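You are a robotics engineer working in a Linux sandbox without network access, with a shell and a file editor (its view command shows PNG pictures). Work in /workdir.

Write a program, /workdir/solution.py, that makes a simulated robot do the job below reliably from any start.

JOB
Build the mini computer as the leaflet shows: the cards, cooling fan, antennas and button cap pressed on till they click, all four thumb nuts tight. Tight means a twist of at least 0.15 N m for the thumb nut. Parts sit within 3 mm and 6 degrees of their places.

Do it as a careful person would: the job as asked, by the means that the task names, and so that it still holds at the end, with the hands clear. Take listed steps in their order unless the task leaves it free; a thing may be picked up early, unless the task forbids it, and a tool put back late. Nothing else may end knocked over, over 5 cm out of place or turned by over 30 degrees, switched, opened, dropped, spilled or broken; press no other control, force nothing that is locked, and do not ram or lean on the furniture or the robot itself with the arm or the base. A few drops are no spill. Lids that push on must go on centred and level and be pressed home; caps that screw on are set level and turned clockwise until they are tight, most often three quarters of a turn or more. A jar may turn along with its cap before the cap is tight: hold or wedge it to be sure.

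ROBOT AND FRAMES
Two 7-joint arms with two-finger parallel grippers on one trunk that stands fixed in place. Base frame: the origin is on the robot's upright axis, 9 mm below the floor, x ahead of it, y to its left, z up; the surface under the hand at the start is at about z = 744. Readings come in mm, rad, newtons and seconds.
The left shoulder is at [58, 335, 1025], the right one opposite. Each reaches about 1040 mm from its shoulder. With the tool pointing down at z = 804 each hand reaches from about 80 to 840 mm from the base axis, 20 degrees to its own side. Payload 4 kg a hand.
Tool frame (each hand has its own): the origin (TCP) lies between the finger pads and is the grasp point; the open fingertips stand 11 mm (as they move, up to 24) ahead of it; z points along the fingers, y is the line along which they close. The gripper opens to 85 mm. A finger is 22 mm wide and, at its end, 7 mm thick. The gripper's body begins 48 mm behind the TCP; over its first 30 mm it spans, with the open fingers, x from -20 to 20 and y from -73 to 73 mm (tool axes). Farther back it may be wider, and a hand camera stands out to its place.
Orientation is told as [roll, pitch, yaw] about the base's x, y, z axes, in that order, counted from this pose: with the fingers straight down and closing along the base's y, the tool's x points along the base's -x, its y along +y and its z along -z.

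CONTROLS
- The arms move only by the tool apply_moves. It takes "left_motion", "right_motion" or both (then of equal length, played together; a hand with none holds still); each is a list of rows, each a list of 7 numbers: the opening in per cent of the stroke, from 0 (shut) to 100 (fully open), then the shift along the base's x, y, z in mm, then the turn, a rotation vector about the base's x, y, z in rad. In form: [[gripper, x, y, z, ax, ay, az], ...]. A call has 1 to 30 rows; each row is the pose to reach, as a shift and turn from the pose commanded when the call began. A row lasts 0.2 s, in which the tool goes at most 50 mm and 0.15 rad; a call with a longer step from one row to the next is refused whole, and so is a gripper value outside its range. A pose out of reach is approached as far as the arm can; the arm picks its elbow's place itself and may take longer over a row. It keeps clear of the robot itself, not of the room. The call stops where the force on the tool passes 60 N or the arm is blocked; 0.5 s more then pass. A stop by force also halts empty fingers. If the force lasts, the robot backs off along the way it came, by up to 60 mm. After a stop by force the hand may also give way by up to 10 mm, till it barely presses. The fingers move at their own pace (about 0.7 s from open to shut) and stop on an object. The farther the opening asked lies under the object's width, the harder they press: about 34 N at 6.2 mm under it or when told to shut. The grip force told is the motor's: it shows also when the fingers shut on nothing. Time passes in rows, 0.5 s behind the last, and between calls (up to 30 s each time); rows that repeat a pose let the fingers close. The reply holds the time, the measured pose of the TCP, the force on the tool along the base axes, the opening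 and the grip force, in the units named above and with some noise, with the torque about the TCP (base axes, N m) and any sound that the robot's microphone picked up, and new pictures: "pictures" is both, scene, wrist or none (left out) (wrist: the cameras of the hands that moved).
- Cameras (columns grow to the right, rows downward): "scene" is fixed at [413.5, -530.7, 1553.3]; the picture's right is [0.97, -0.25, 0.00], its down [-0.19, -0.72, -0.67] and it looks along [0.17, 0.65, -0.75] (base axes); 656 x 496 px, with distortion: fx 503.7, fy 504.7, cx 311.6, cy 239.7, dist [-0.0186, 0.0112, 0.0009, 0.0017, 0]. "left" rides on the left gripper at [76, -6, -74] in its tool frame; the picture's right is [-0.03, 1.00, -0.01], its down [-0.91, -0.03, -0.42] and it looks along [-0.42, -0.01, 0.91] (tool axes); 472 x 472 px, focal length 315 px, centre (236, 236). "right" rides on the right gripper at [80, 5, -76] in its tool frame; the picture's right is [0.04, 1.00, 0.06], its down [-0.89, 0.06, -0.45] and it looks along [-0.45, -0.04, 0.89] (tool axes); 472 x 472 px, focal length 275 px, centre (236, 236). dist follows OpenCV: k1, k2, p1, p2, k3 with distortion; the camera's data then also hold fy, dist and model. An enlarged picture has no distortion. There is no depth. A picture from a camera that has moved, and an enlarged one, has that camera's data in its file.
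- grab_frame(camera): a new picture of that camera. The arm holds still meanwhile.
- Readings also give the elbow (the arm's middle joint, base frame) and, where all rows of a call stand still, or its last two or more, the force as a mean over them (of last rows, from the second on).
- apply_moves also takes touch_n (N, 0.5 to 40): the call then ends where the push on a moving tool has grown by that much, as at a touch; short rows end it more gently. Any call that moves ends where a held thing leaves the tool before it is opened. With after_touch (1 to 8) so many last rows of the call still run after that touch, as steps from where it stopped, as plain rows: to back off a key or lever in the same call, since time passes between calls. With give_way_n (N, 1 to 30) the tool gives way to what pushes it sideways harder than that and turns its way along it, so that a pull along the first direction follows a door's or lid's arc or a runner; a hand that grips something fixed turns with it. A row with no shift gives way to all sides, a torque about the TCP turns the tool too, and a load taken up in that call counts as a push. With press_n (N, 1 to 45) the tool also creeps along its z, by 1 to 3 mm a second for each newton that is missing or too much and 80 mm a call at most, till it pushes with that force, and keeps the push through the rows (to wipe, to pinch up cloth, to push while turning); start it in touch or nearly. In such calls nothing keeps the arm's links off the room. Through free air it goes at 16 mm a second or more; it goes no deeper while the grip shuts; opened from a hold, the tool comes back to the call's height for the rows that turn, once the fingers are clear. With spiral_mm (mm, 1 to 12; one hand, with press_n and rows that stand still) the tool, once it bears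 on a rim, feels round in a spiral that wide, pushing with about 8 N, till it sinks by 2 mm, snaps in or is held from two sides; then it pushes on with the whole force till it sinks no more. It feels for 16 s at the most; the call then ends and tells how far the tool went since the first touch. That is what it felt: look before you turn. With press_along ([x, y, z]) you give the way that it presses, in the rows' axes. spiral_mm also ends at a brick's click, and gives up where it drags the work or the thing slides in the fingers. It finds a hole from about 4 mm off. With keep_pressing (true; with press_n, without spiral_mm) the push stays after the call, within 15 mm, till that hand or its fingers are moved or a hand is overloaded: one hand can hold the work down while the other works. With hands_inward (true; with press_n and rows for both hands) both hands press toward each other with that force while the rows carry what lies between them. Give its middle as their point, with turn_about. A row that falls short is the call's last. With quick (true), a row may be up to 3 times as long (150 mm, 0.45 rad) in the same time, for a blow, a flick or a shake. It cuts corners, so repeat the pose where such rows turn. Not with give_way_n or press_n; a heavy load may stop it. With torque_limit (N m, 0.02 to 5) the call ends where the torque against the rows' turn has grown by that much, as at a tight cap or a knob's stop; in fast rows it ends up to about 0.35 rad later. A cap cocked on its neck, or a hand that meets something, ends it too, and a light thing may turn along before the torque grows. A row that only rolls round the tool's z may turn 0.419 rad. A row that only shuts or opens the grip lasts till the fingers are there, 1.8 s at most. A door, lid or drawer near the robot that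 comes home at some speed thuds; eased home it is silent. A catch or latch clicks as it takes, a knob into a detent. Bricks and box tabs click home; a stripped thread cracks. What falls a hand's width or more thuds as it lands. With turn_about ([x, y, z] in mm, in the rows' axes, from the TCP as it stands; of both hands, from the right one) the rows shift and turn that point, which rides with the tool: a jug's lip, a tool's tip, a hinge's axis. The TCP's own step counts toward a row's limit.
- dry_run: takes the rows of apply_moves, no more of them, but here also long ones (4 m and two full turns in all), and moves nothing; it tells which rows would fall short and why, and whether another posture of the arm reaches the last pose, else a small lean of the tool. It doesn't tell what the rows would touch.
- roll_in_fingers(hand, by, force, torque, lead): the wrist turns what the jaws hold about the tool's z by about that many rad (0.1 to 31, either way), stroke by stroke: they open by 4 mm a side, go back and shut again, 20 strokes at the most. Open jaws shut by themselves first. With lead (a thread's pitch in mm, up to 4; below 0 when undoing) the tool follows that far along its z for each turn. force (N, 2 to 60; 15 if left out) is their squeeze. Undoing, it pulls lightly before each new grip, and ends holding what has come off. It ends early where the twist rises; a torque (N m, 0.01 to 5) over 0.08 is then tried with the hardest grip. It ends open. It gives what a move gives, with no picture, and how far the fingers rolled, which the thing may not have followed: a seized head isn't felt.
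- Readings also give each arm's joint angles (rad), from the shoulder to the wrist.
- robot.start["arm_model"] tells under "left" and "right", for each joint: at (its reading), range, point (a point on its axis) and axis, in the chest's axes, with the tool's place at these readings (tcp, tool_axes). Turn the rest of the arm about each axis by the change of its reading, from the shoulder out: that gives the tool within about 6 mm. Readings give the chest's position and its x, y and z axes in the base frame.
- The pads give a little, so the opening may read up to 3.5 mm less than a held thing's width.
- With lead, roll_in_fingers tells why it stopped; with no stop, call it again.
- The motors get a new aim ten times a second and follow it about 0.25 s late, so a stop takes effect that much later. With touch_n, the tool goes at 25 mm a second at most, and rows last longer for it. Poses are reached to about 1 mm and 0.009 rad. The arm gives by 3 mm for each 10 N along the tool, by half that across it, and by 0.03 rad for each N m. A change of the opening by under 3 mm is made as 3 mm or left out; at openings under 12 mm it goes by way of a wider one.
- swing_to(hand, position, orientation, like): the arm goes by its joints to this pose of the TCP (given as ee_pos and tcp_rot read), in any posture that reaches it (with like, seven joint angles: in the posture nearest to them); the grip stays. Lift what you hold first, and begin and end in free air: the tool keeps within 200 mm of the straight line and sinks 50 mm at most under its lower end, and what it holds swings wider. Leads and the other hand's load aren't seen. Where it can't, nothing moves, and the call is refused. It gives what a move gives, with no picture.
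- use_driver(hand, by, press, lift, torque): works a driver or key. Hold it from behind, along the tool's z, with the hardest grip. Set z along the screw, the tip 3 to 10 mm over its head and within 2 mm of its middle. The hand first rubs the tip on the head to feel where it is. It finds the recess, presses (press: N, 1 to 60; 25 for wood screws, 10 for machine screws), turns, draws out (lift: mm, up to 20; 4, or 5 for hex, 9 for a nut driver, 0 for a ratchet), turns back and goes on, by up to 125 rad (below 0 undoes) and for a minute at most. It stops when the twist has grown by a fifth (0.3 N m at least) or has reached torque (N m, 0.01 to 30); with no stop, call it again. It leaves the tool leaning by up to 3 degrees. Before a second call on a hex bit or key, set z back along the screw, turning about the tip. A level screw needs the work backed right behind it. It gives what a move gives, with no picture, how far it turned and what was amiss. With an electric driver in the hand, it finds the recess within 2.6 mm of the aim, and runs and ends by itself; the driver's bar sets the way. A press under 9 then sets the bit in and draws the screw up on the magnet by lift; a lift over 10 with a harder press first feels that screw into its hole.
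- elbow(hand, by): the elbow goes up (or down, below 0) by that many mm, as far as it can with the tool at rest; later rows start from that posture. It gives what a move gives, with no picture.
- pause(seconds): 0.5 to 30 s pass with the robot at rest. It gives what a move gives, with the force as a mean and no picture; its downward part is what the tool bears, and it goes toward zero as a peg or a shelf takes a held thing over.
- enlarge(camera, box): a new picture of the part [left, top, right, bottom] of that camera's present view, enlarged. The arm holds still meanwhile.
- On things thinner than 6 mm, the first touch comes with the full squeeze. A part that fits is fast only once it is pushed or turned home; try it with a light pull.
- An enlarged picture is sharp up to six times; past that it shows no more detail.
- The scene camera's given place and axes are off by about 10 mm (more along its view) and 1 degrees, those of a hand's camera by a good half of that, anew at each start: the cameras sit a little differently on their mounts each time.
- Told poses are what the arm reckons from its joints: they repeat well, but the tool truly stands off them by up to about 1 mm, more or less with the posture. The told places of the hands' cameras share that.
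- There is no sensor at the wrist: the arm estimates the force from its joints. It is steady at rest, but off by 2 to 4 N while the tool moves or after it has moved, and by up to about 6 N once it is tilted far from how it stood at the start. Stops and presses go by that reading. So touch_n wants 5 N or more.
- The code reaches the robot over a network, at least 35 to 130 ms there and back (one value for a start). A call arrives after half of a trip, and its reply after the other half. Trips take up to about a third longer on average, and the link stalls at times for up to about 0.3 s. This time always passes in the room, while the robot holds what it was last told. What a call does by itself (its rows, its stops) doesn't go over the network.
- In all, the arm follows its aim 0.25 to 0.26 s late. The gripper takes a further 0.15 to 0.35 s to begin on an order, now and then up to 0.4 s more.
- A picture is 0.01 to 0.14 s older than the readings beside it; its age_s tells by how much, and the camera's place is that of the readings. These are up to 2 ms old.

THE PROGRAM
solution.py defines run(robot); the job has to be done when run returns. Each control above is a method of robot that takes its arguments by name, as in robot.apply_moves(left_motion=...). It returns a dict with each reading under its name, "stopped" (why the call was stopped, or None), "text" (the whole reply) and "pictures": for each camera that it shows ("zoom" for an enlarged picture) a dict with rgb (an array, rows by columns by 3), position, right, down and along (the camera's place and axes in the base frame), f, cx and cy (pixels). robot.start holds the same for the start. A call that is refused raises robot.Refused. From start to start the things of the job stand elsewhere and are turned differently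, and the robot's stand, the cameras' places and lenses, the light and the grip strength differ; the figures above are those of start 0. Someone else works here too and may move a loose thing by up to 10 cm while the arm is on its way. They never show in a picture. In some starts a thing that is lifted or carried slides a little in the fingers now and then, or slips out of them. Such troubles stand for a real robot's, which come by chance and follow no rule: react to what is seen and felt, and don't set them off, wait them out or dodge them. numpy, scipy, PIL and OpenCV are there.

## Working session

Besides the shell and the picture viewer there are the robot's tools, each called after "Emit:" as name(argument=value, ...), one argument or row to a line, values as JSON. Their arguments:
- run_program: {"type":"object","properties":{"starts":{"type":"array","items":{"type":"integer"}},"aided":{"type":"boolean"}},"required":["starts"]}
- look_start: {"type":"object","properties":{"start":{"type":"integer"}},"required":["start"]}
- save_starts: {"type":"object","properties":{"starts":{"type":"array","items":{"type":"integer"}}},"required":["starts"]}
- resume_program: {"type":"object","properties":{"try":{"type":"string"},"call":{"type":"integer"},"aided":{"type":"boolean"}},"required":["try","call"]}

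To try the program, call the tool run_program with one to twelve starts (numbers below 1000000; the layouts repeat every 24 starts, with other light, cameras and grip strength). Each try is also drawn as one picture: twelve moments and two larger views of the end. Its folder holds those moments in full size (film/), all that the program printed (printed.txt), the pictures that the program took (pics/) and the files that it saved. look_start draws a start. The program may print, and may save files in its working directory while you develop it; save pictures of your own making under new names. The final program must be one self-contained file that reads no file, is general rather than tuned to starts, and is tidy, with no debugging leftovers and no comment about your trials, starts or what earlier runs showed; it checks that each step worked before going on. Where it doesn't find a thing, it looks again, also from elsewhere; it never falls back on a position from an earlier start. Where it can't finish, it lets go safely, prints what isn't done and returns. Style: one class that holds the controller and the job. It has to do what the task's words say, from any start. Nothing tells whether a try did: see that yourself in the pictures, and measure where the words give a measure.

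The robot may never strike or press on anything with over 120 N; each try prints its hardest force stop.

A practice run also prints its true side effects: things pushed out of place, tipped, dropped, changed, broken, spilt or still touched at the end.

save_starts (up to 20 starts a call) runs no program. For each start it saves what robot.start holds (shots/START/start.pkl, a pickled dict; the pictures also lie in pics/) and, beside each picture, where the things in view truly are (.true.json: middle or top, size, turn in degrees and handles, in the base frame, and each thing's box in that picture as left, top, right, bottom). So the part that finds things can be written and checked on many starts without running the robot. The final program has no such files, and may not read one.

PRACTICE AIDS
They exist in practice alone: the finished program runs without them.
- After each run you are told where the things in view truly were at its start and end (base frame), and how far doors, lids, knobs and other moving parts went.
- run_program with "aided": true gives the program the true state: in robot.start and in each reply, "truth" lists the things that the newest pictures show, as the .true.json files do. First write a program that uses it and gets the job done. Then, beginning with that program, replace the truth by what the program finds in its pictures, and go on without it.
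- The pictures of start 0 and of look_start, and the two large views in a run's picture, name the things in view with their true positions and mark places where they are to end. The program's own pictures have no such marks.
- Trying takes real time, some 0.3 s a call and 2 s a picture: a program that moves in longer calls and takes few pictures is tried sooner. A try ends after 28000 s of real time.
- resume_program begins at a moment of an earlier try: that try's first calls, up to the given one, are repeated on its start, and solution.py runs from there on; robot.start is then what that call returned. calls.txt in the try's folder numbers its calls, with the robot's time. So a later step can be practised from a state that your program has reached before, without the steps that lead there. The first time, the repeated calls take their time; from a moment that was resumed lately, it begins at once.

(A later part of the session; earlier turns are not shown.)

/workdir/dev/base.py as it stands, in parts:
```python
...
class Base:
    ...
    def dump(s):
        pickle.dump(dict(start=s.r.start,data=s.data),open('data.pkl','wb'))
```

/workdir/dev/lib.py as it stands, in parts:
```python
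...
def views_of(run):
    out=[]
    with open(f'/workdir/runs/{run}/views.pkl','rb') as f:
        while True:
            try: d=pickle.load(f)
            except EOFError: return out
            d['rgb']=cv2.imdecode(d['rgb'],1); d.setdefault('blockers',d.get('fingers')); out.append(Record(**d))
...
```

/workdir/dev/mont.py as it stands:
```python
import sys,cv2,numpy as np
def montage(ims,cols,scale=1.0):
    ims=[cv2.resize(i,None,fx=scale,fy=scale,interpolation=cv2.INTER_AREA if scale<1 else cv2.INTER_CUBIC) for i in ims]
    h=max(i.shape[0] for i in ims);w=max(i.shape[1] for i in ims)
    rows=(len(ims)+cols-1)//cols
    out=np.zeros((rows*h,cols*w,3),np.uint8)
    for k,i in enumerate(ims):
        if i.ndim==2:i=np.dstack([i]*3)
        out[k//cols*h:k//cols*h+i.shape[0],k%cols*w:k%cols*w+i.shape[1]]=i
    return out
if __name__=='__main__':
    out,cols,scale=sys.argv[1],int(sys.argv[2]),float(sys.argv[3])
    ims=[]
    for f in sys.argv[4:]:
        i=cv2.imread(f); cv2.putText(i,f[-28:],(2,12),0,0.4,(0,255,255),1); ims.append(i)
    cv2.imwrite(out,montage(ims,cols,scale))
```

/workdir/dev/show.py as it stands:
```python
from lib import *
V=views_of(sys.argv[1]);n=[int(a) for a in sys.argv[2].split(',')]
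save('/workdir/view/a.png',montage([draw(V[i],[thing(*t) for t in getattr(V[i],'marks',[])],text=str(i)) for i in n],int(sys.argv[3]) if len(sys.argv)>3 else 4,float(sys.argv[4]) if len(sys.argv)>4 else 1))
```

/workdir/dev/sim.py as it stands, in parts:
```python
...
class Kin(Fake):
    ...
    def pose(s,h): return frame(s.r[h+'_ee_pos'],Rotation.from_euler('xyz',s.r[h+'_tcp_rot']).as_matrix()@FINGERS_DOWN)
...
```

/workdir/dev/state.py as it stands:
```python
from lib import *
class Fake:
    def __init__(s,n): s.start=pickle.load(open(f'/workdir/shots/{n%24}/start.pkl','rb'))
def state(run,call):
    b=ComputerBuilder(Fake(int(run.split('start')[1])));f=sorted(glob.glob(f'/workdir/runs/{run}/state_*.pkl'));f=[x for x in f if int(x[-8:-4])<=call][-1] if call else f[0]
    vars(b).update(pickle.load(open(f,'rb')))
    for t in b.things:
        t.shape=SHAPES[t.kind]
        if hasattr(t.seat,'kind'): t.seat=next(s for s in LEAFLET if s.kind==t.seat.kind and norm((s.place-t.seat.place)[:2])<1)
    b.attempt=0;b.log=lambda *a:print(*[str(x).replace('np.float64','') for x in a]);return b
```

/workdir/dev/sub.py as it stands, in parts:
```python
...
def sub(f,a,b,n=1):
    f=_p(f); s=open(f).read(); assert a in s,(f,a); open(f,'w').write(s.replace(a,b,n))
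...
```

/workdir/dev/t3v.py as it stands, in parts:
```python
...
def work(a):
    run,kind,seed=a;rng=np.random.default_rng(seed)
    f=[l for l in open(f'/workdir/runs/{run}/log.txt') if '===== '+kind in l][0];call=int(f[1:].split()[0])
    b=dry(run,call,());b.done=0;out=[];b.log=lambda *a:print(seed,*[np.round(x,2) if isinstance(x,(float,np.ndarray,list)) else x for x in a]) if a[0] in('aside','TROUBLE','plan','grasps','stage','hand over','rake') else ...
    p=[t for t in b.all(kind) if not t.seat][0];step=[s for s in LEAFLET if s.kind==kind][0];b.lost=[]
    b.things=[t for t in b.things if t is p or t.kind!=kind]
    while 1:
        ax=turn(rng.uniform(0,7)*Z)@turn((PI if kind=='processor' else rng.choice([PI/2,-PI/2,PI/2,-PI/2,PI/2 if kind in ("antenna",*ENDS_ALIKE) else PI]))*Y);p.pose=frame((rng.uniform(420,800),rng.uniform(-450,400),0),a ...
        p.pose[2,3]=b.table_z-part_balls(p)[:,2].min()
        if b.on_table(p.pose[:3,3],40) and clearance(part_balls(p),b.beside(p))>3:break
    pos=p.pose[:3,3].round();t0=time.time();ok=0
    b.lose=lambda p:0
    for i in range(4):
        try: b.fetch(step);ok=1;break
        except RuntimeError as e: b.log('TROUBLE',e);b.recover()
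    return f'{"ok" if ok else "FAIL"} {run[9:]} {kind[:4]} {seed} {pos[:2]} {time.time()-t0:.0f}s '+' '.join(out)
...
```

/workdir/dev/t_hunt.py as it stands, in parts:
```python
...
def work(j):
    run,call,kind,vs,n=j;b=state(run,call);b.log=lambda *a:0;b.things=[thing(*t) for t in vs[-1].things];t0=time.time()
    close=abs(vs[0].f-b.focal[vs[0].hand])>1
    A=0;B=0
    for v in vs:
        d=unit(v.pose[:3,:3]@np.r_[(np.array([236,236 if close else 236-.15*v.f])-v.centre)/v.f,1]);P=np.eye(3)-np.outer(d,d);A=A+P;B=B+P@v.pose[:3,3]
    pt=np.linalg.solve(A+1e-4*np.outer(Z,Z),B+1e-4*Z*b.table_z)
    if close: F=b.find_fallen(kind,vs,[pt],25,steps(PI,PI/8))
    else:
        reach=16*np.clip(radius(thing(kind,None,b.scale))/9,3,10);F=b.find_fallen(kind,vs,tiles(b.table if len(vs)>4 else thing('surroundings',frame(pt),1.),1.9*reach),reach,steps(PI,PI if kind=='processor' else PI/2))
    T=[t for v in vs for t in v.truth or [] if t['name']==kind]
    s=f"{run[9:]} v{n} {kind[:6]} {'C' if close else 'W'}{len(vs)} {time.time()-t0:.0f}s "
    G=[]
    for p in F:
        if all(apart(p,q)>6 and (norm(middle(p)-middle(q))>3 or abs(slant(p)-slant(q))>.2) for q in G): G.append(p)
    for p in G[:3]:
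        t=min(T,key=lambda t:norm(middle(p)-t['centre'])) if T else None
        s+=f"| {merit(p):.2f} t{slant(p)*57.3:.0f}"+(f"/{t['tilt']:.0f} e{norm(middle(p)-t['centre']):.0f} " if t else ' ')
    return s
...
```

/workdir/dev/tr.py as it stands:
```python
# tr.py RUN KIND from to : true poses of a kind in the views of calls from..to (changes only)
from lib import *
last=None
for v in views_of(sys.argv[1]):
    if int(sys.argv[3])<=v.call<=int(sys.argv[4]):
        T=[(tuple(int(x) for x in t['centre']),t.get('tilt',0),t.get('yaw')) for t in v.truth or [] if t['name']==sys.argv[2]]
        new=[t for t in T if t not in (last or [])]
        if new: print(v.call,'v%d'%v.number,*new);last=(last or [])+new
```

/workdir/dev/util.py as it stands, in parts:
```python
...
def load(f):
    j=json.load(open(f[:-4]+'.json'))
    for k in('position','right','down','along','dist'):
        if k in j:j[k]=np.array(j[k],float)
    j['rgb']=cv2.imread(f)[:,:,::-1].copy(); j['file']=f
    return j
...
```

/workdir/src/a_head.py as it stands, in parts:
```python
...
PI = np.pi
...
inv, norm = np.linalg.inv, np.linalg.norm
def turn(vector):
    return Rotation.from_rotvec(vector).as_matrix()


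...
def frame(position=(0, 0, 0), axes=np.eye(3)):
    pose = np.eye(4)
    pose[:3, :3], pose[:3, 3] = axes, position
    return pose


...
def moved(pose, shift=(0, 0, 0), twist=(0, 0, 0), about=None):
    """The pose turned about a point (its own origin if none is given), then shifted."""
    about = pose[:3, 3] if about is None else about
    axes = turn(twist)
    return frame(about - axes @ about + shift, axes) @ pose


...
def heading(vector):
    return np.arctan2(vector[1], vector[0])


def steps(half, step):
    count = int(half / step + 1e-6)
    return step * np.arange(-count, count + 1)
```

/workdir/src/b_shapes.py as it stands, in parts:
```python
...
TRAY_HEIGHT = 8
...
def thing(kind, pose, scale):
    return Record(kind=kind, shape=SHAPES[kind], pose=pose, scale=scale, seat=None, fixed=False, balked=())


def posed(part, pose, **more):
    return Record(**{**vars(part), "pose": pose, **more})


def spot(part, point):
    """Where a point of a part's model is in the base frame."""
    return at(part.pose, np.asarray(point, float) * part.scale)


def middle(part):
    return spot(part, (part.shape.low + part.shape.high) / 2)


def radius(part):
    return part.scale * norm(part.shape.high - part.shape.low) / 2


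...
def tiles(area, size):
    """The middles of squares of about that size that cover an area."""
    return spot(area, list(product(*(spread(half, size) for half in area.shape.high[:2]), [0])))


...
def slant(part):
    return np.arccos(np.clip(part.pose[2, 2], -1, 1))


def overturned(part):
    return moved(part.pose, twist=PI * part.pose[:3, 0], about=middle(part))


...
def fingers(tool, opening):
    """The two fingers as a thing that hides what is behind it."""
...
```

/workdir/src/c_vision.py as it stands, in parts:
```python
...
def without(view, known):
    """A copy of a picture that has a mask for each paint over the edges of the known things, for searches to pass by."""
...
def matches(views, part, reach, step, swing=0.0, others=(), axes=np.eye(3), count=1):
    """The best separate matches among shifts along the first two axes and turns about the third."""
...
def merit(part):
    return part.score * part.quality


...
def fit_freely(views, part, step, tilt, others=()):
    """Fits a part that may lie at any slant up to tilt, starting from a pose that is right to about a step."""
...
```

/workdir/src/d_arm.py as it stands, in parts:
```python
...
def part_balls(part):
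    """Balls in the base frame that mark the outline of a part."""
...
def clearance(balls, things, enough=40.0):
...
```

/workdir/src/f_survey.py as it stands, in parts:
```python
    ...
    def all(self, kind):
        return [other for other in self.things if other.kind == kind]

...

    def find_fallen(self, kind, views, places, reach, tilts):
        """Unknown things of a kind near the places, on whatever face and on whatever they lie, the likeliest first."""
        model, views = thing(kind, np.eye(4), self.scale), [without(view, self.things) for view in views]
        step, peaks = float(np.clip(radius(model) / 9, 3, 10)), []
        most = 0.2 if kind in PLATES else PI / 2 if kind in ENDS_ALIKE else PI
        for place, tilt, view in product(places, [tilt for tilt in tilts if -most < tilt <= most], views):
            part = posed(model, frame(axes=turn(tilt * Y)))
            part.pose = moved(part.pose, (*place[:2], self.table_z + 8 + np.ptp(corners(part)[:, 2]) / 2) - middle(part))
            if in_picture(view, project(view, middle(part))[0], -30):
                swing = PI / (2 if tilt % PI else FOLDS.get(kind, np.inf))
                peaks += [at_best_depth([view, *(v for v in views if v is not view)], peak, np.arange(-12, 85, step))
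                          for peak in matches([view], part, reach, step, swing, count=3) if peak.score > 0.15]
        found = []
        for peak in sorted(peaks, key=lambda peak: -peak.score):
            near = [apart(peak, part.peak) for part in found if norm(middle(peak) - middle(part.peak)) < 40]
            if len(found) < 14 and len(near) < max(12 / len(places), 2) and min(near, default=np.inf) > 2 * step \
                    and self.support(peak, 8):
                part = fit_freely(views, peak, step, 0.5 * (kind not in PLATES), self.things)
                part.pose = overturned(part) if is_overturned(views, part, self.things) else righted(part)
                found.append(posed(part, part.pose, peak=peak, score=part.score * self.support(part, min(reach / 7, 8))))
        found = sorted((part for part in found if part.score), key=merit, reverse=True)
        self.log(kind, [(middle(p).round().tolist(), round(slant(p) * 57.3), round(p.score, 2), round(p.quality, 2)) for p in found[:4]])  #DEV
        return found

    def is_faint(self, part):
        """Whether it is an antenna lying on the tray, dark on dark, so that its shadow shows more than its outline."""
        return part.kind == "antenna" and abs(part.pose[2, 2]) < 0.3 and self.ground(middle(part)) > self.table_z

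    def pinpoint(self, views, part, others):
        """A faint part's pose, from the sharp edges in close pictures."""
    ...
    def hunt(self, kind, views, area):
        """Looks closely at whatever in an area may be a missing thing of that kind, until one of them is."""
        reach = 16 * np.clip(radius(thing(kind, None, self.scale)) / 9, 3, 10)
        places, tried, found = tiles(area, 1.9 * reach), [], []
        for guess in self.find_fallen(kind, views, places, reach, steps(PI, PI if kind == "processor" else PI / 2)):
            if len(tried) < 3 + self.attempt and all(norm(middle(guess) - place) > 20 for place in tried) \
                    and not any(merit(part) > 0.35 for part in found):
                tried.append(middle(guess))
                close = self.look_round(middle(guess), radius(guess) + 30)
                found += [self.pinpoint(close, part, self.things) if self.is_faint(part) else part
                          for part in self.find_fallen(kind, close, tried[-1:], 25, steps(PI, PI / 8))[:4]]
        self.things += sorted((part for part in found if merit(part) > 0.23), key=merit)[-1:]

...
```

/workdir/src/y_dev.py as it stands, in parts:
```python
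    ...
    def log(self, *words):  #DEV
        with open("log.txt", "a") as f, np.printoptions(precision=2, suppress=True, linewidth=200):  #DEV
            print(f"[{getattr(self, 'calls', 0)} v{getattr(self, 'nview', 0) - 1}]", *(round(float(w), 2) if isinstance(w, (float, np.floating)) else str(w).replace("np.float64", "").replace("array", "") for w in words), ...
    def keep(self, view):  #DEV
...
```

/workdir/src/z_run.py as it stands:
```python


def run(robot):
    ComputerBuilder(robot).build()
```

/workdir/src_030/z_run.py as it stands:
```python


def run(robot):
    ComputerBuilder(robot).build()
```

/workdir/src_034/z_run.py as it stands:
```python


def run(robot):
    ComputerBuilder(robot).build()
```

```bash
cd /workdir; grep -A16 "DROP antenna" runs/034_start265/log.txt | sed 's/np.float64//g' | cut -c1-200 | head -24; grep -o "antenna middle[^;]*" -r runs/034_start265/*.txt | head -3; cd dev; python3 tr.py 034_start265 antenna 150 400 | head -8 | cut -c1-200; echo; grep -B12 "TROUBLE the .* doesn't go into" ../runs/034_start280/log.txt ../runs/033_start267/log.txt ../runs/033_start278/log.txt -h | grep "touch\|spiral\|TROUBLE\|press 45" | cut -c1-120 | head -50
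```

```text
[146 v49] DROP antenna [ 707.8 -429.7  863.8]
[148 v49] TROUBLE dropped
[149 v49] ===== again
[156 v52] work tray [ 0.25 -0.17] 0.1 0.64 0.99 452
[156 v52] antenna [([719.0, -372.0, 762.0], 90, (0.38), (0.4)), ([712.0, -338.0, 764.0], 86, (0.33), (0.46)), ([631.0, -350.0, 740.0], 93, (0.37), (0.38)), ([694.0, -373.0, 763.0], 91, (0.27), (0.44))
[163 v55] antenna [([706.0, -396.0, 756.0], 55, (0.29), (0.31)), ([708.0, -393.0, 776.0], 45, (0.17), (0.29)), ([700.0, -375.0, 756.0], 121, (0.15), (0.31)), ([712.0, -355.0, 762.0], 131, (0.15), (0.2
[169 v58] antenna [([710.0, -324.0, 754.0], 91, (0.24), (0.38)), ([708.0, -340.0, 757.0], 125, (0.25), (0.31)), ([711.0, -326.0, 757.0], 84, (0.18), (0.36)), ([699.0, -339.0, 759.0], 126, (0.23), (0.2
[176 v61] antenna [([633.0, -356.0, 760.0], 57, (0.22), (0.3)), ([637.0, -358.0, 766.0], 57, (0.17), (0.19)), ([623.0, -367.0, 750.0], 82, (0.1), (0.17)), ([624.0, -375.0, 778.0], 2, (0.12), (0.11))]
[183 v64] antenna [([711.0, -373.0, 764.0], 93, (0.28), (0.33)), ([707.0, -358.0, 757.0], 121, (0.25), (0.3)), ([703.0, -396.0, 757.0], 48, (0.27), (0.28)), ([716.0, -374.0, 771.0], 85, (0.24), (0.26)
[183 v64] plan right 2 0.84 [ 745.97 -533.46  737.04] 2.88 [-0.12 -0.43  0.  ] 8.48
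[187 v66] look antenna [-0.11 -0.54 -0.51] 0.0 0.68 0.98 0.13 0.98 0.98
[192 v66] gripped 8.8 8.48 78.5 [-0.08  0.16 -0.24]
[194 v67] hold antenna [ 0.01 -0.   -0.17] -0.0 0.72 w 8.8
[194 v67] lookout 0.21 [-41.49 -41.49   0.  ]
[197 v68] hold antenna [-0.22 -0.    0.97] 0.0 0.71 w 8.8
[198 v69] doubt 0.22
[198 v69] work top plate [ 0.43 -0.59] 0.16 0.6 1.0 287

[168 v54] touch [ 0.2  -0.91  2.13] [-3.6, 2.2, 8.0]
[171 v54] apply_moves the left tool went since the first touch: [-1.1, -1.4, -0.1] | stops so far: 1
[171 v54] spiral [ 2.7  -3.51  0.13] [2.3, 3.4, 8.2]
[173 v54] TROUBLE the button cap doesn't go into its seat
[181 v56] touch [ 1.03 -0.08  1.04] [0.4, 0.4, 6.0]
[184 v56] apply_moves the left tool went since the first touch: [4.1, 2.2, -0.2] | stops so far: 3
[184 v56] spiral [ 6.43  1.72 -5.66] [-1.6, 6.8, 7.2]
[186 v56] TROUBLE the button cap doesn't go into its seat
[328 v89] touch [0.19 0.01 2.19] [-2.7, 0.9, 6.6]
[331 v89] apply_moves the left tool went since the first touch: [-0.8, -2.6, -0.2] | stops so far: 7
[331 v89] spiral [-0.81 -2.79  1.79] [2.7, 0.7, 6.9]
[333 v89] TROUBLE the antenna doesn't go into its seat
[341 v91] touch [ 0.49  0.55 11.92] [-1.0, 2.0, 3.5]
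[342 v91] apply_moves the left tool went since the first touch: [1.2, 3.6, -9.6] | stops so far: 8 | stopped in row 7 (l
[342 v91] spiral [1.99 4.15 2.62] [-2.2, 2.1, 1.7]
[345 v91] apply_moves the left tool went since the first touch: [3.4, 1.4, -0.1] | stops so far: 9
[345 v91] spiral [7.29 5.35 1.92] [-2.7, 3.8, 7.4]
[347 v91] TROUBLE the antenna doesn't go into its seat
[374 v97] touch [ 0.46 -0.3   1.45] [-2.3, 1.5, 5.7]
[377 v97] apply_moves the left tool went since the first touch: [-1.0, -3.6, -0.1] | stops so far: 11
[377 v97] spiral [-0.44 -4.    1.05] [1.8, 2.5, 8.8]
[379 v97] TROUBLE the antenna doesn't go into its seat
[799 v226] touch [-0.39  0.15 -3.66] [2.0, 1.3, -2.8]
[803 v226] apply_moves the right tool went since the first touch: [1.0, -5.5, -8.2] | stops so far: 1 | stopped in row 7
[803 v226] spiral [  1.41  -4.85 -16.06] [1.8, -0.5, -1.2]
[806 v226] TROUBLE the antenna doesn't go into its seat
[743 v208] touch [ 0.79 -0.25 -3.33] [0.8, 0.2, 0.1]
[747 v208] TROUBLE the antenna doesn't go into its seat
```

View /workdir/runs/034_start265/film.png

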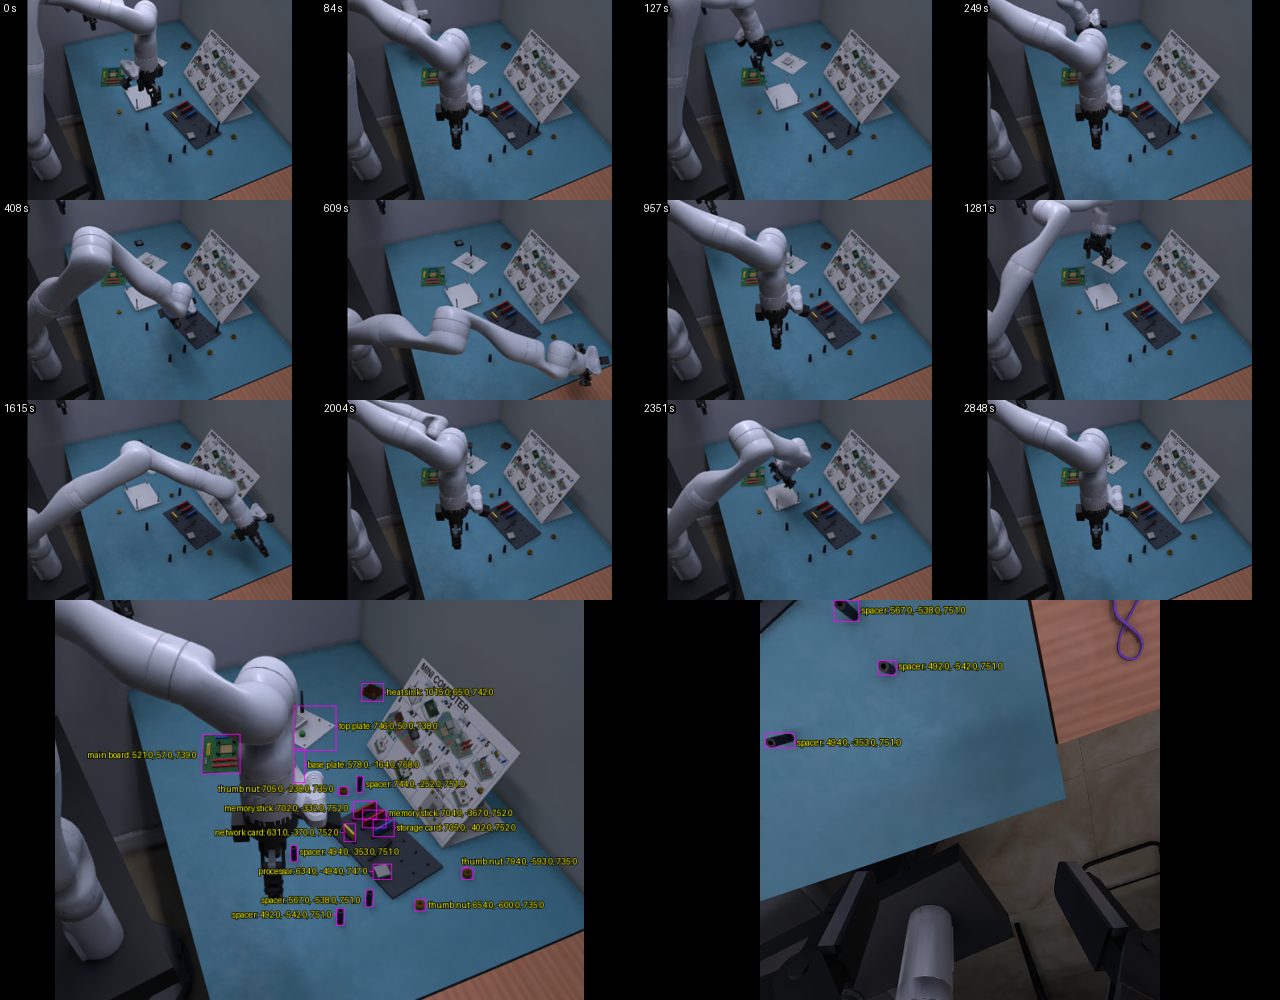

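```bash
cd /workdir/dev; python3 show.py 034_start265 50,51,52,53,54,55 3 2>&1 | tail -3; python3 - <<'E'
from state import *
V=views_of('034_start265')
seen=set()
for i,v in enumerate(V):
    for t in v.truth or []:
        if 'antenna' in t['name']:
            k=tuple(np.round(np.array(t['centre'])/3))
            if k not in seen: seen.add(k);print(i,v.call,t['centre'],t.get('tilt'))
print(sum(bool(v.truth) for v in V))
E
grep -B14 -A6 "arm falls short" ../runs/034_start271/log.txt | sed 's/np.float64//g' | cut -c1-180
```

```text
418
[290 v99] work top plate [-0.3  -0.16] 0.02 0.65 1.0 390
[293 v99] touch [0.43 0.   1.24] [-1.8, -0.1, 6.5]
[294 v99] press 22 [763.5 308.7 804.6] [-2.7, -0.5, 21.2]
[295 v99] apply_moves heard: snap
[295 v99] press 35 [762.6 308.9 803.8] [-2.5, 0.8, 34.1]
[298 v99] ===== antenna
[316 v107] antenna [([827.0, -242.0, 755.0], 101, (0.73), (0.98)), ([728.0, -30.0, 784.0], 86, (0.53), (0.63)), ([826.0, -242.0, 754.0], 71, (0.51), (0.63)), ([898.0, 286.0, 764.0]
[325 v110] antenna [([826.0, -242.0, 746.0], 91, (0.49), (0.58)), ([829.0, -243.0, 758.0], 108, (0.23), (0.51)), ([836.0, -198.0, 822.0], 110, (0.18), (0.41)), ([833.0, -253.0, 775
[331 v113] antenna [([735.0, -36.0, 765.0], 74, (0.28), (0.38)), ([741.0, -35.0, 766.0], 75, (0.28), (0.33)), ([736.0, -43.0, 768.0], 66, (0.24), (0.36)), ([735.0, -30.0, 776.0], 6
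[339 v116] antenna [([890.0, 288.0, 763.0], 94, (0.24), (0.37)), ([902.0, 285.0, 765.0], 115, (0.23), (0.35)), ([912.0, 278.0, 765.0], 80, (0.23), (0.33)), ([886.0, 290.0, 763.0], 
[339 v116] grasps 5
[339 v116] plan right 0 7.59 [ 864.44 -235.13  746.82] -2.97 [ 0.05 -0.26  0.  ] 11.62
[344 v118] look antenna [-0.67  2.56  0.83] 86.79 0.53 0.55 86.79 0.55 0.21
[347 v118] apply_moves right hand out of reach, approached as far as the arm can: row 2 (row 2: joint 4 at its end (1 is at the shoulder); short by 4.0 mm and 0.0 rad)
[347 v118] TROUBLE the arm falls short
[348 v118] ===== again
[348 v118] grasps 18
[348 v118] plan right 0 6.0 [ 864.25 -237.14  749.61] -3.08 [ 0.03 -0.52  0.  ] 11.62
[353 v120] look antenna [ 0.3  -0.49 -1.93] 81.01 0.48 0.57 81.01 0.57 0.15
[357 v120] gripped 7.6 11.62 82.1 [ 0.21 -0.29 -1.26]
[358 v120] TROUBLE the fingers missed the antenna
```

View /workdir/view/a.png

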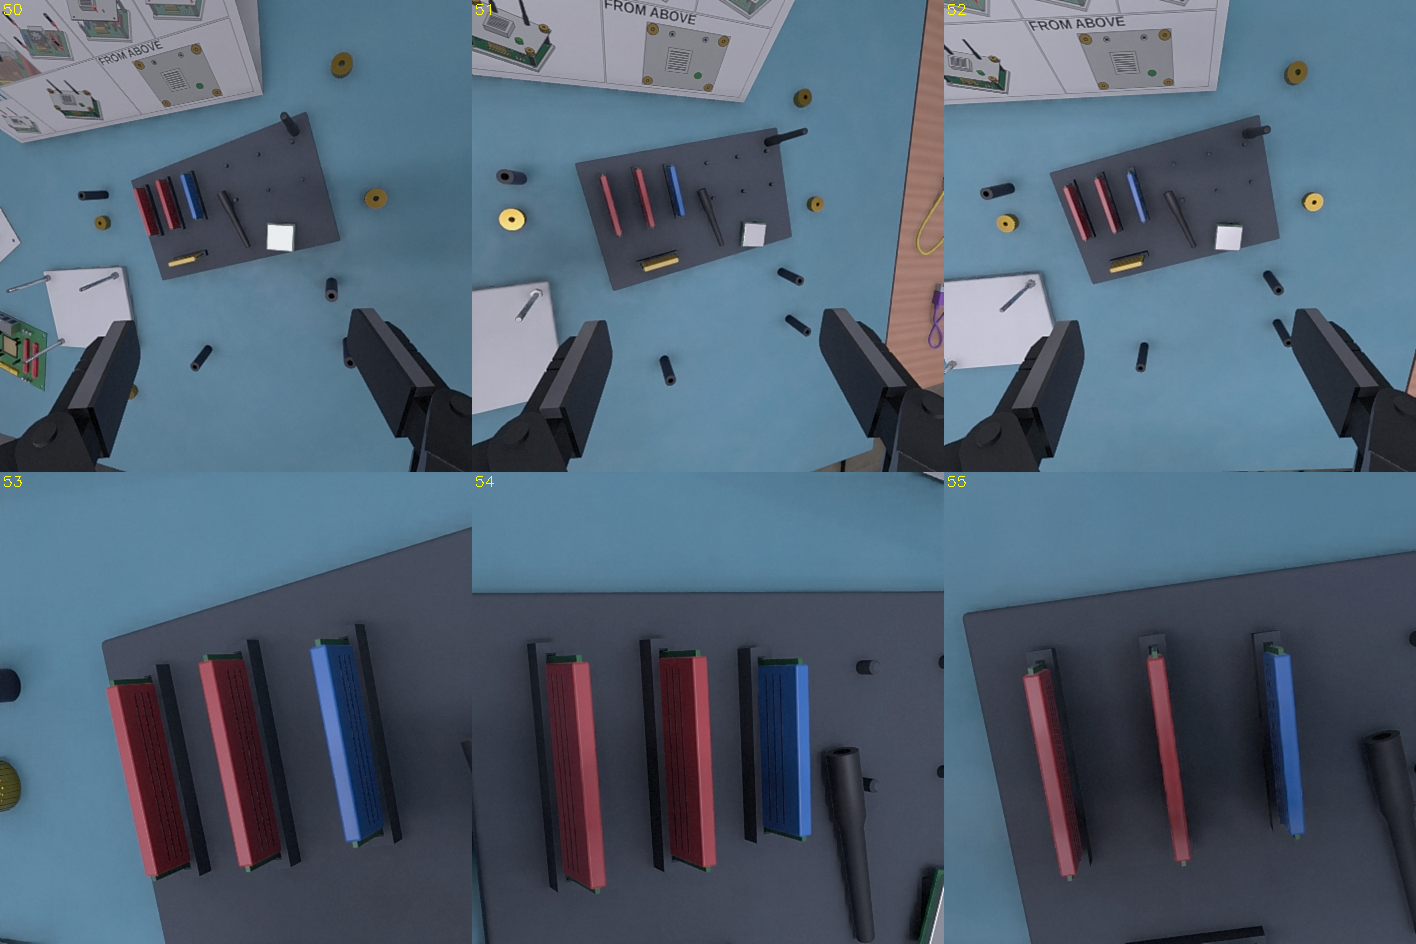

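```bash
cd /workdir/dev; cat > t_ant7.py <<'E'
from state import *
import lib
from multiprocessing import Pool
CASES=[('033_start271',800,229,3,(715,-130)),('033_start271',846,240,3,(691,-132)),('033_start271',887,260,8,(691,-132)),('034_start265',156,52,3,(670,-440)),('034_start265',230,77,8,(670,-440)),('027_start20',842,232,3,(714,-269)),('027_start8',1842,532,3,(702,-265)),('025_start14',624,180,3,(770,-253))]
if not os.path.exists('/tmp/cases2.pkl'):
    D={}
    for run in {c[0] for c in CASES}:
        V=views_of(run)
        for c in CASES:
            if c[0]==run: D[c[:3]]=[{**vars(v),'cache':{},'blockers':[]} for v in V[c[2]-c[3]+1:c[2]+1]]
    pickle.dump(D,open('/tmp/cases2.pkl','wb'))
D=pickle.load(open('/tmp/cases2.pkl','rb'))
def setup(c):
    run,call,n,k,pt=c;vs=[Record(**v) for v in D[c[:3]]]
    for v in vs: v.blockers=[fingers(v.tool,85)]
    b=state(run,call);b.log=lambda *a:0;b.things=[thing(*t) for t in vs[-1].things];return b,vs
def work(c):
    b,vs=setup(c);pt=c[4];out=f'{c[0]} {c[2]} f{vs[0].f:.0f}'
    vs=[without(v,b.things) for v in vs];tray=b.all('tray')[0]
    for step in (2.5,1.6):
        t0=time.time()
        part=thing('antenna',frame(axes=turn(PI/2*Y)),b.scale);part.pose=moved(part.pose,spot(tray,(TRAY_HEIGHT+7)*Z)-middle(part))
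        P=matches(vs,part,130,step,PI,axes=tray.pose[:3,:3].T*[[1],[.6],[1]],count=12)
        out+=f'\n {step} {time.time()-t0:.0f}s'
        for p in P:
            q=max((fit_freely(vs,posed(p,pose),2,.25,b.things) for pose in (p.pose,overturned(p))),key=merit)
            out+=f" |{'*' if norm(middle(q)[:2]-pt)<20 else ''}{p.score:.2f} {merit(q):.2f} {clearance(part_balls(q),b.things):.0f}"
    return out
if __name__=='__main__':
  for s in Pool(2).imap(work,CASES): print(s)
E
grep "antenna \[" ../runs/034_start265/log.txt | cut -c1-20 | head -8 | tr '\n' ' '; timeout 570 python3 -u t_ant7.py | head -50
```

```text
[138 v48] look anten [145 v49] hold anten [146 v49] DROP anten [156 v52] antenna [( [163 v55] antenna [( [169 v58] antenna [( [176 v61] antenna [( [183 v64] antenna [( 033_start271 229 f278
 2.5 5s |0.31 0.25 -3 |*0.31 0.26 -4 |0.29 0.23 -3 |*0.28 0.16 -2 |*0.27 0.15 -0 |0.25 0.19 -4 |0.25 0.21 -4 |0.25 0.09 -2 |0.24 0.17 -2 |0.24 0.19 -3 |0.23 0.12 -4 |0.22 0.18 -2
 1.6 23s |0.35 0.25 -4 |0.35 0.23 -2 |*0.34 0.23 -2 |0.32 0.20 -3 |0.31 0.18 -3 |0.31 0.21 -2 |0.30 0.21 -3 |0.29 0.15 -3 |*0.28 0.15 -2 |0.28 0.12 2 |0.27 0.13 -2 |*0.27 0.15 -2
033_start271 240 f278
 2.5 6s |0.33 0.11 3 |0.31 0.25 -2 |0.31 0.04 0 |*0.31 0.29 -0 |0.31 0.06 5 |*0.30 0.13 2 |0.30 0.21 -2 |0.29 0.13 3 |0.27 0.17 3 |*0.27 0.23 0 |*0.27 0.15 1 |0.26 0.22 -3
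 1.6 23s |*0.35 0.29 0 |0.34 0.21 -3 |0.32 0.21 -2 |*0.31 0.21 -4 |0.31 0.21 -2 |0.30 0.11 0 |0.30 0.19 -2 |0.30 0.13 3 |*0.30 0.12 2 |0.29 0.13 -1 |*0.29 0.17 -3 |0.29 0.17 -3
033_start271 260 f278
 2.5 11s |*0.30 0.27 -2 |*0.27 0.13 -3 |*0.27 0.15 -3 |0.26 0.09 2 |0.25 0.13 -3 |0.23 0.13 -3 |0.23 0.09 -4 |*0.22 0.12 -2 |0.22 0.04 -4 |0.21 0.08 -3 |0.19 0.06 -4 |0.19 0.08 -3
 1.6 45s |*0.36 0.27 -2 |0.31 0.11 -3 |0.31 0.11 -3 |0.31 0.15 1 |*0.31 0.27 -2 |0.30 0.14 -3 |*0.29 0.20 -2 |*0.28 0.17 -3 |0.28 0.12 -4 |0.28 0.11 -2 |0.27 0.12 -3 |*0.26 0.17 -3
034_start265 52 f285
 2.5 5s |0.41 0.18 -3 |0.39 0.25 -4 |0.37 0.15 -3 |0.36 0.17 -4 |0.35 0.16 -3 |*0.35 0.37 -0 |0.33 0.21 -4 |*0.33 0.47 -0 |0.33 0.04 -3 |0.33 0.28 -1 |0.32 0.19 -2 |0.32 0.04 -3
 1.6 22s |*0.46 0.47 -0 |*0.41 0.47 -0 |0.38 0.27 -1 |*0.38 0.29 -1 |0.36 0.18 -3 |0.35 0.08 -2 |0.35 0.24 -4 |0.34 0.16 -3 |*0.34 0.33 -0 |0.33 0.17 -3 |0.32 0.05 -4 |0.32 0.20 -2
034_start265 77 f285
 2.5 7s |0.41 0.15 -4 |*0.40 0.45 -0 |0.40 0.21 -3 |0.39 0.01 -4 |0.38 0.05 -2 |0.37 0.02 -3 |0.37 0.02 -2 |0.37 0.11 -2 |0.35 0.30 -2 |0.35 0.11 -2 |0.34 0.01 -4 |0.33 0.06 -2
 1.6 28s |*0.45 0.45 -0 |*0.42 0.35 -1 |*0.40 0.33 -1 |0.38 0.31 -2 |0.38 0.01 -4 |0.38 0.11 -2 |0.38 0.15 -4 |0.38 0.03 -4 |0.37 0.01 -3 |0.37 0.21 -2 |0.36 0.13 -4 |0.35 0.06 -3
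027_start20 232 f297
 2.5 6s |*0.47 0.56 -1 |0.45 0.28 -3 |*0.43 0.28 -1 |0.40 0.20 -4 |0.39 0.28 -3 |0.39 0.19 1 |*0.39 0.42 -1 |0.38 0.16 -3 |0.38 0.25 -3 |0.36 0.27 -3 |0.36 0.09 -1 |0.35 0.17 -3
 1.6 21s |*0.53 0.56 -1 |0.46 0.29 -2 |*0.46 0.44 -0 |*0.43 0.29 -1 |0.43 0.25 -2 |*0.42 0.42 -1 |0.42 0.24 -3 |0.42 0.20 -3 |0.41 0.27 -4 |0.40 0.25 -3 |0.39 0.16 -3 |0.39 0.30 -3
027_start8 532 f285
 2.5 5s |*0.43 0.42 -0 |*0.34 0.29 -1 |0.34 0.21 -3 |*0.33 0.15 -2 |0.31 0.21 -2 |0.31 0.17 -3 |*0.29 0.21 -2 |0.28 0.12 -2 |0.27 0.17 -3 |0.27 0.17 -3 |0.27 0.14 -3 |0.26 0.10 -4
 1.6 21s |*0.46 0.42 -0 |0.39 0.21 -3 |*0.39 0.30 -1 |0.38 0.17 -3 |*0.36 0.42 -0 |0.35 0.12 -3 |*0.35 0.29 -2 |0.35 0.18 -3 |0.34 0.19 -3 |0.33 0.14 -3 |0.33 0.17 -3 |0.31 0.23 -4
025_start14 180 f279
 2.5 6s |*0.47 0.55 -0 |0.38 0.33 -3 |0.35 0.10 -3 |0.35 0.20 -3 |0.32 0.22 -3 |*0.32 0.34 -1 |0.31 0.20 -4 |0.31 0.08 -4 |*0.29 0.32 -0 |0.29 0.20 -3 |0.28 0.05 -3 |*0.27 0.05 6
 1.6 22s |*0.49 0.55 -1 |0.43 0.19 -3 |0.42 0.21 -3 |0.42 0.24 -3 |0.42 0.31 -3 |0.41 0.20 -3 |0.40 0.25 -3 |*0.40 0.38 -1 |0.39 0.20 -3 |0.38 0.22 -3 |0.38 0.13 -2 |0.38 0.17 -3
```

```bash
cd /workdir/dev; cat > e.py <<'E'
from sub import *
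f='f_survey.py'
sub(f,'''places, reach, tilts):
        """Unknown''','''places, reach, tilts, guesses):
        """Unknown''')
sub(f,'''        found = []
        for peak in sorted(peaks, key=lambda peak: -peak.score):
            near =''','''        found = []
        peaks.sort(key=lambda peak: -peak.score)
        for peak, error in [*product(guesses, [2]), *product(peaks, [step])]:
            near =''')
sub(f,'''fit_freely(views, peak, step, 0.5''','''fit_freely(views, peak, error, 0.5''')
sub(f,'''    def is_faint(self, part):''','''    def find_faint(self, kind, views):
        """What may be a dark rod lying on the dark tray, where it shows only in all the pictures taken together."""
        views, found = [without(view, self.things) for view in views], []
        for tray in self.all("tray") if kind in ("antenna", "spacer") else ():
            part = thing(kind, frame(axes=turn(PI / 2 * Y)), self.scale)
            part.pose = moved(part.pose, spot(tray, (TRAY_HEIGHT + 7) * Z) - middle(part))
            for peak in matches(views, part, 135, 2.5, PI, axes=tray.pose[:3, :3].T * [[1], [0.6], [1]], count=14):
                ways = [posed(peak, pose) for pose in (peak.pose, overturned(peak))]
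                found.append(max((fit_freely(views, way, 2, 0.25, self.things) for way in ways), key=merit))
        return sorted(found, key=merit, reverse=True)[:2]

    def is_faint(self, part):''')
sub(f,'''        for guess in self.find_fallen(kind, views, places, reach, steps(PI, PI if kind == "processor" else PI / 2)):
''','''        tilts = steps(PI, PI if kind == "processor" else PI / 2)
        for guess in self.find_fallen(kind, views, places, reach, tilts, self.find_faint(kind, views)):
''')
sub(f,'''steps(PI, PI / 8))[:4]]''','''steps(PI, PI / 8), [guess])[:4]]''')
E
python3 e.py; cat > t_ant8.py <<'E'
from t_ant7 import *
CL={('033_start271',229):232,('033_start271',240):249,('027_start20',232):235,('027_start8',532):541,('025_start14',180):183}
C={(c[0],c[2]):c[5] for c in pickle.load(open('/tmp/ontray.pkl','rb'))}
V=views_of('034_start271');k=('034_start271',316,107,8,(827,-242));CASES.append(k);D[k[:3]]=[{**vars(v),'cache':{}} for v in V[100:108]];CL['034_start271',107]=110;C['034_start271',110]=[{**vars(v),'cache':{}} for v in V[108:111]]
d=lambda q:f"{merit(q):.2f} {middle(q).round().astype(int)} h{heading(q.pose[:3,2])*57.3:.0f} t{slant(q)*57.3:.0f}"
def work(c):
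    b,vs=setup(c);pt=c[4];t0=time.time();kind='antenna'
    reach=16*np.clip(radius(thing(kind,None,b.scale))/9,3,10)
    F=b.find_fallen(kind,vs,tiles(b.table if len(vs)>4 else thing('surroundings',frame((*pt,b.table_z)),1.),1.9*reach),reach,steps(PI,PI/2),b.find_faint(kind,vs))
    G=[]
    for p in F:
        if all(norm(middle(p)-middle(q))>20 for q in G): G.append(p)
    out=f'{c[0]} {c[2]} {time.time()-t0:.0f}s '+' | '.join(d(p) for p in G[:4])
    g=[p for p in G if norm(middle(p)[:2]-pt)<25]
    if g and (c[0],c[2]) in CL:
        cs=[Record(**v) for v in C[c[0],CL[c[0],c[2]]]]
        for v in cs: v.blockers=[fingers(v.tool,85)]
        out+='\n   close '+' | '.join(d(b.pinpoint(cs,p,b.things) if b.is_faint(p) else p) for p in b.find_fallen(kind,cs,[middle(g[0])],25,steps(PI,PI/8),g[:1])[:4])
    return out
for s in Pool(2).imap(work,CASES): print(s)
E
timeout 570 python3 -u t_ant8.py | head -50; sed -i 's/25,steps(PI,PI\/8))/25,steps(PI,PI\/8),[])/; s/else PI\/2))$/else PI\/2),b.find_faint(kind,vs))/' t_hunt.py
```

```text
033_start271 229 24s 0.26 [ 715 -130  753] h25 t101 | 0.25 [737 -44 761] h-177 t94 | 0.18 [ 842 -132  747] h-93 t89 | 0.16 [ 864 -191  787] h-3 t34
   close 0.27 [ 715 -130  762] h27 t85 | 0.27 [ 715 -130  762] h27 t85 | 0.27 [ 715 -130  762] h27 t85 | 0.08 [ 746 -111  768] h-163 t76
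033_start271 240 23s 0.28 [ 692 -132  761] h31 t85 | 0.25 [647 -31 749] h12 t90 | 0.23 [ 640 -187  747] h102 t92 | 0.19 [ 633 -145  747] h102 t91
   close 0.26 [ 691 -132  761] h31 t85 | 0.26 [ 691 -132  761] h31 t85 | 0.18 [ 690 -133  761] h31 t85 | 0.06 [ 687 -129  761] h33 t70
033_start271 260 54s 0.46 [273 284 786] h91 t175 | 0.33 [301 517 752] h-156 t82 | 0.28 [282 509 748] h-163 t86 | 0.27 [ 692 -133  757] h29 t91
034_start265 52 23s 0.47 [ 665 -443  742] h-167 t93 | 0.23 [ 635 -368  752] h104 t127 | 0.18 [ 710 -371  760] h-174 t84 | 0.15 [ 712 -338  764] h3 t87
034_start265 77 51s 0.45 [ 665 -443  742] h-167 t93 | 0.34 [ 351 -200  763] h142 t177 | 0.19 [ 299 -234  767] h-173 t163 | 0.14 [ 854 -805  734] h-10 t87
027_start20 232 23s 0.56 [ 714 -268  743] h114 t82 | 0.28 [ 796 -139  740] h-4 t92 | 0.25 [ 703 -243  745] h-67 t92 | 0.17 [ 734 -314  737] h-66 t97
   close 0.50 [ 714 -269  744] h114 t83 | 0.49 [ 714 -269  744] h114 t83 | 0.49 [ 714 -269  744] h114 t83 | 0.49 [ 714 -269  744] h114 t83
027_start8 532 22s 0.42 [ 702 -265  744] h83 t93 | 0.21 [ 752 -138  747] h3 t93 | 0.13 [ 752 -176  751] h-174 t83 | 0.12 [ 772 -137  745] h-179 t86
   close 0.45 [ 702 -265  745] h83 t92 | 0.45 [ 702 -265  745] h83 t92 | 0.44 [ 702 -265  745] h83 t92 | 0.10 [ 705 -260  753] h92 t125
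025_start14 180 21s 0.55 [ 770 -253  741] h31 t96 | 0.29 [ 707 -118  743] h13 t95 | 0.18 [ 864 -121  744] h-78 t100 | 0.14 [ 727 -113  741] h-171 t92
   close 0.50 [ 770 -253  742] h30 t95 | 0.50 [ 770 -253  742] h30 t95 | 0.50 [ 770 -253  742] h30 t95 | 0.50 [ 770 -253  742] h30 t95
034_start271 107 49s 0.45 [ 819 -243  756] h9 t99 | 0.35 [ 312 -251  780] h-147 t5 | 0.34 [728 -30 784] h-177 t86 | 0.31 [ 251 -435  750] h-16 t83
   close 0.22 [ 818 -243  756] h9 t100 | 0.12 [ 829 -243  758] h15 t108 | 0.07 [ 792 -242  754] h-180 t86 | 0.08 [ 831 -251  770] h-23 t54
```

```bash
cd /workdir/dev; grep -c "find_faint" ../src/f_survey.py; (timeout 500 python3 -u dry.py 025_start0 025_start13 2>&1 | tail -6 | cut -c1-160) & (timeout 500 python3 -u t3.py 'memory stick,cooling fan,thumb nut' 5 2>&1 | cut -c1-130 | head -30); wait; cd ..; dev/build.sh src/z_run.py final; awk 'length>130' solution.py | wc -l; python3 -m pyflakes solution.py 2>&1 | head -5; rm -rf src_035; cp -r src src_035
```

```text
2
ok 0 memo 3 [585. -43.] 2s plan0 hand
ok 0 memo 4 [563. 232.] 2s plan0 hand
ok 0 cool 3 [585. -43.] 0s plan2
ok 0 cool 4 [563. 232.] 3s plan0 hand
ok 0 thum 3 [585. -43.] 5s plan0 asid plan2
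ok 0 thum 4 [563. 232.] 4s plan0 asid plan2
ok 2 memo 203 [ 453. -254.] 3s plan0 hand
ok 2 memo 204 [ 497. -400.] 2s plan0 hand
ok 2 cool 203 [ 453. -254.] 3s plan0 hand
ok 2 cool 204 [ 497. -400.] 3s plan0 hand
ok 2 thum 203 [ 453. -254.] 5s plan0 asid plan2
ok 2 thum 204 [ 497. -400.] 4s plan0 asid plan2
ok 11 memo 1103 [ 619. -392.] 2s plan0 hand
FAIL 11 memo 1104 [669. 182.] 42s plan0 asid plan0 asid plan0 asid plan0 asid plan0 asid TROU:no hand gets the memory stick  plan0
ok 11 cool 1103 [ 619. -392.] 3s plan0 hand
ok 11 cool 1104 [669. 182.] 3s plan0 hand
ok 11 thum 1103 [ 619. -392.] 3s plan0 asid plan2
ok 11 thum 1104 [669. 182.] 5s plan0 asid plan2
ok 13 memo 1303 [ 454. -218.] 2s plan0 hand
ok 13 memo 1304 [773. 169.] 2s plan0 hand
ok 13 cool 1303 [ 454. -218.] 4s plan0 hand
ok 13 cool 1304 [773. 169.] 3s plan0 hand
ok 13 thum 1303 [ 454. -218.] 5s plan0 asid plan2
ok 13 thum 1304 [773. 169.] 10s plan0 asid plan0 asid plan2
The computer is built.
025_start0 39.555044651031494
   grasps 8
   aside [380.   80.  728.3] [0. 0. 1.] -0.26 [ 0.16  0.58 -0.  ]
The computer is built.
025_start13 33.49780607223511
1986 solution.py
3
python3.13: No module named pyflakes
```

```bash
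cd /workdir/dev; cat t3v.py | tail -4 | cut -c1-250; sed -e "s/^J=.*/J=[('025_start11','memory stick',1104)]/" -e "s/b.log=lambda \*a:out.append.*/b.log=lambda *a:print(*[np.round(x,2) if isinstance(x,(float,np.ndarray)) else x for x in a])/" -e 's/range(4)/range(1)/' -e 's/Pool(2).imap/map/' t3.py > t3w.py; timeout 300 python3 -u t3w.py 2>&1 | grep -v "look\|gripped\|apply" | cut -c1-160 | head -20
```

```text
        except RuntimeError as e: b.log('TROUBLE',e);b.recover()
    return f'{"ok" if ok else "FAIL"} {run[9:]} {kind[:4]} {seed} {pos[:2]} {time.time()-t0:.0f}s '+' '.join(out)
J=eval(sys.argv[1])
for s in Pool(2).imap(work,J): print(s)
grasps 102
plan left 0 3.21 [668.99 181.76 738.87] -2.64 [0. 0. 0.] 69.22
aside [364.66 184.11 738.87] [ 0.97 -0.26  0.  ] 2.88 [0. 0. 0.]
grasps 167
plan left 0 3.19 [364.66 184.11 738.87] 2.88 [0. 0. 0.] 69.22
aside [364.66 184.11 738.87] [ 0.97 -0.26  0.  ] 2.88 [0. 0. 0.]
grasps 167
plan left 0 3.19 [364.66 184.11 738.87] 2.88 [0. 0. 0.] 69.22
aside [364.66 184.11 738.87] [ 0.97 -0.26  0.  ] 2.88 [0. 0. 0.]
grasps 167
plan left 0 3.19 [364.66 184.11 738.87] 2.88 [0. 0. 0.] 69.22
aside [364.66 184.11 738.87] [ 0.97 -0.26  0.  ] 2.88 [0. 0. 0.]
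grasps 167
plan left 0 3.19 [364.66 184.11 738.87] 2.88 [0. 0. 0.] 69.22
aside [364.66 184.11 738.87] [ 0.97 -0.26  0.  ] 2.88 [0. 0. 0.]
TROUBLE no hand gets the memory stick to its seat
FAIL 11 memo 1104 [669. 182.] 7s 
```

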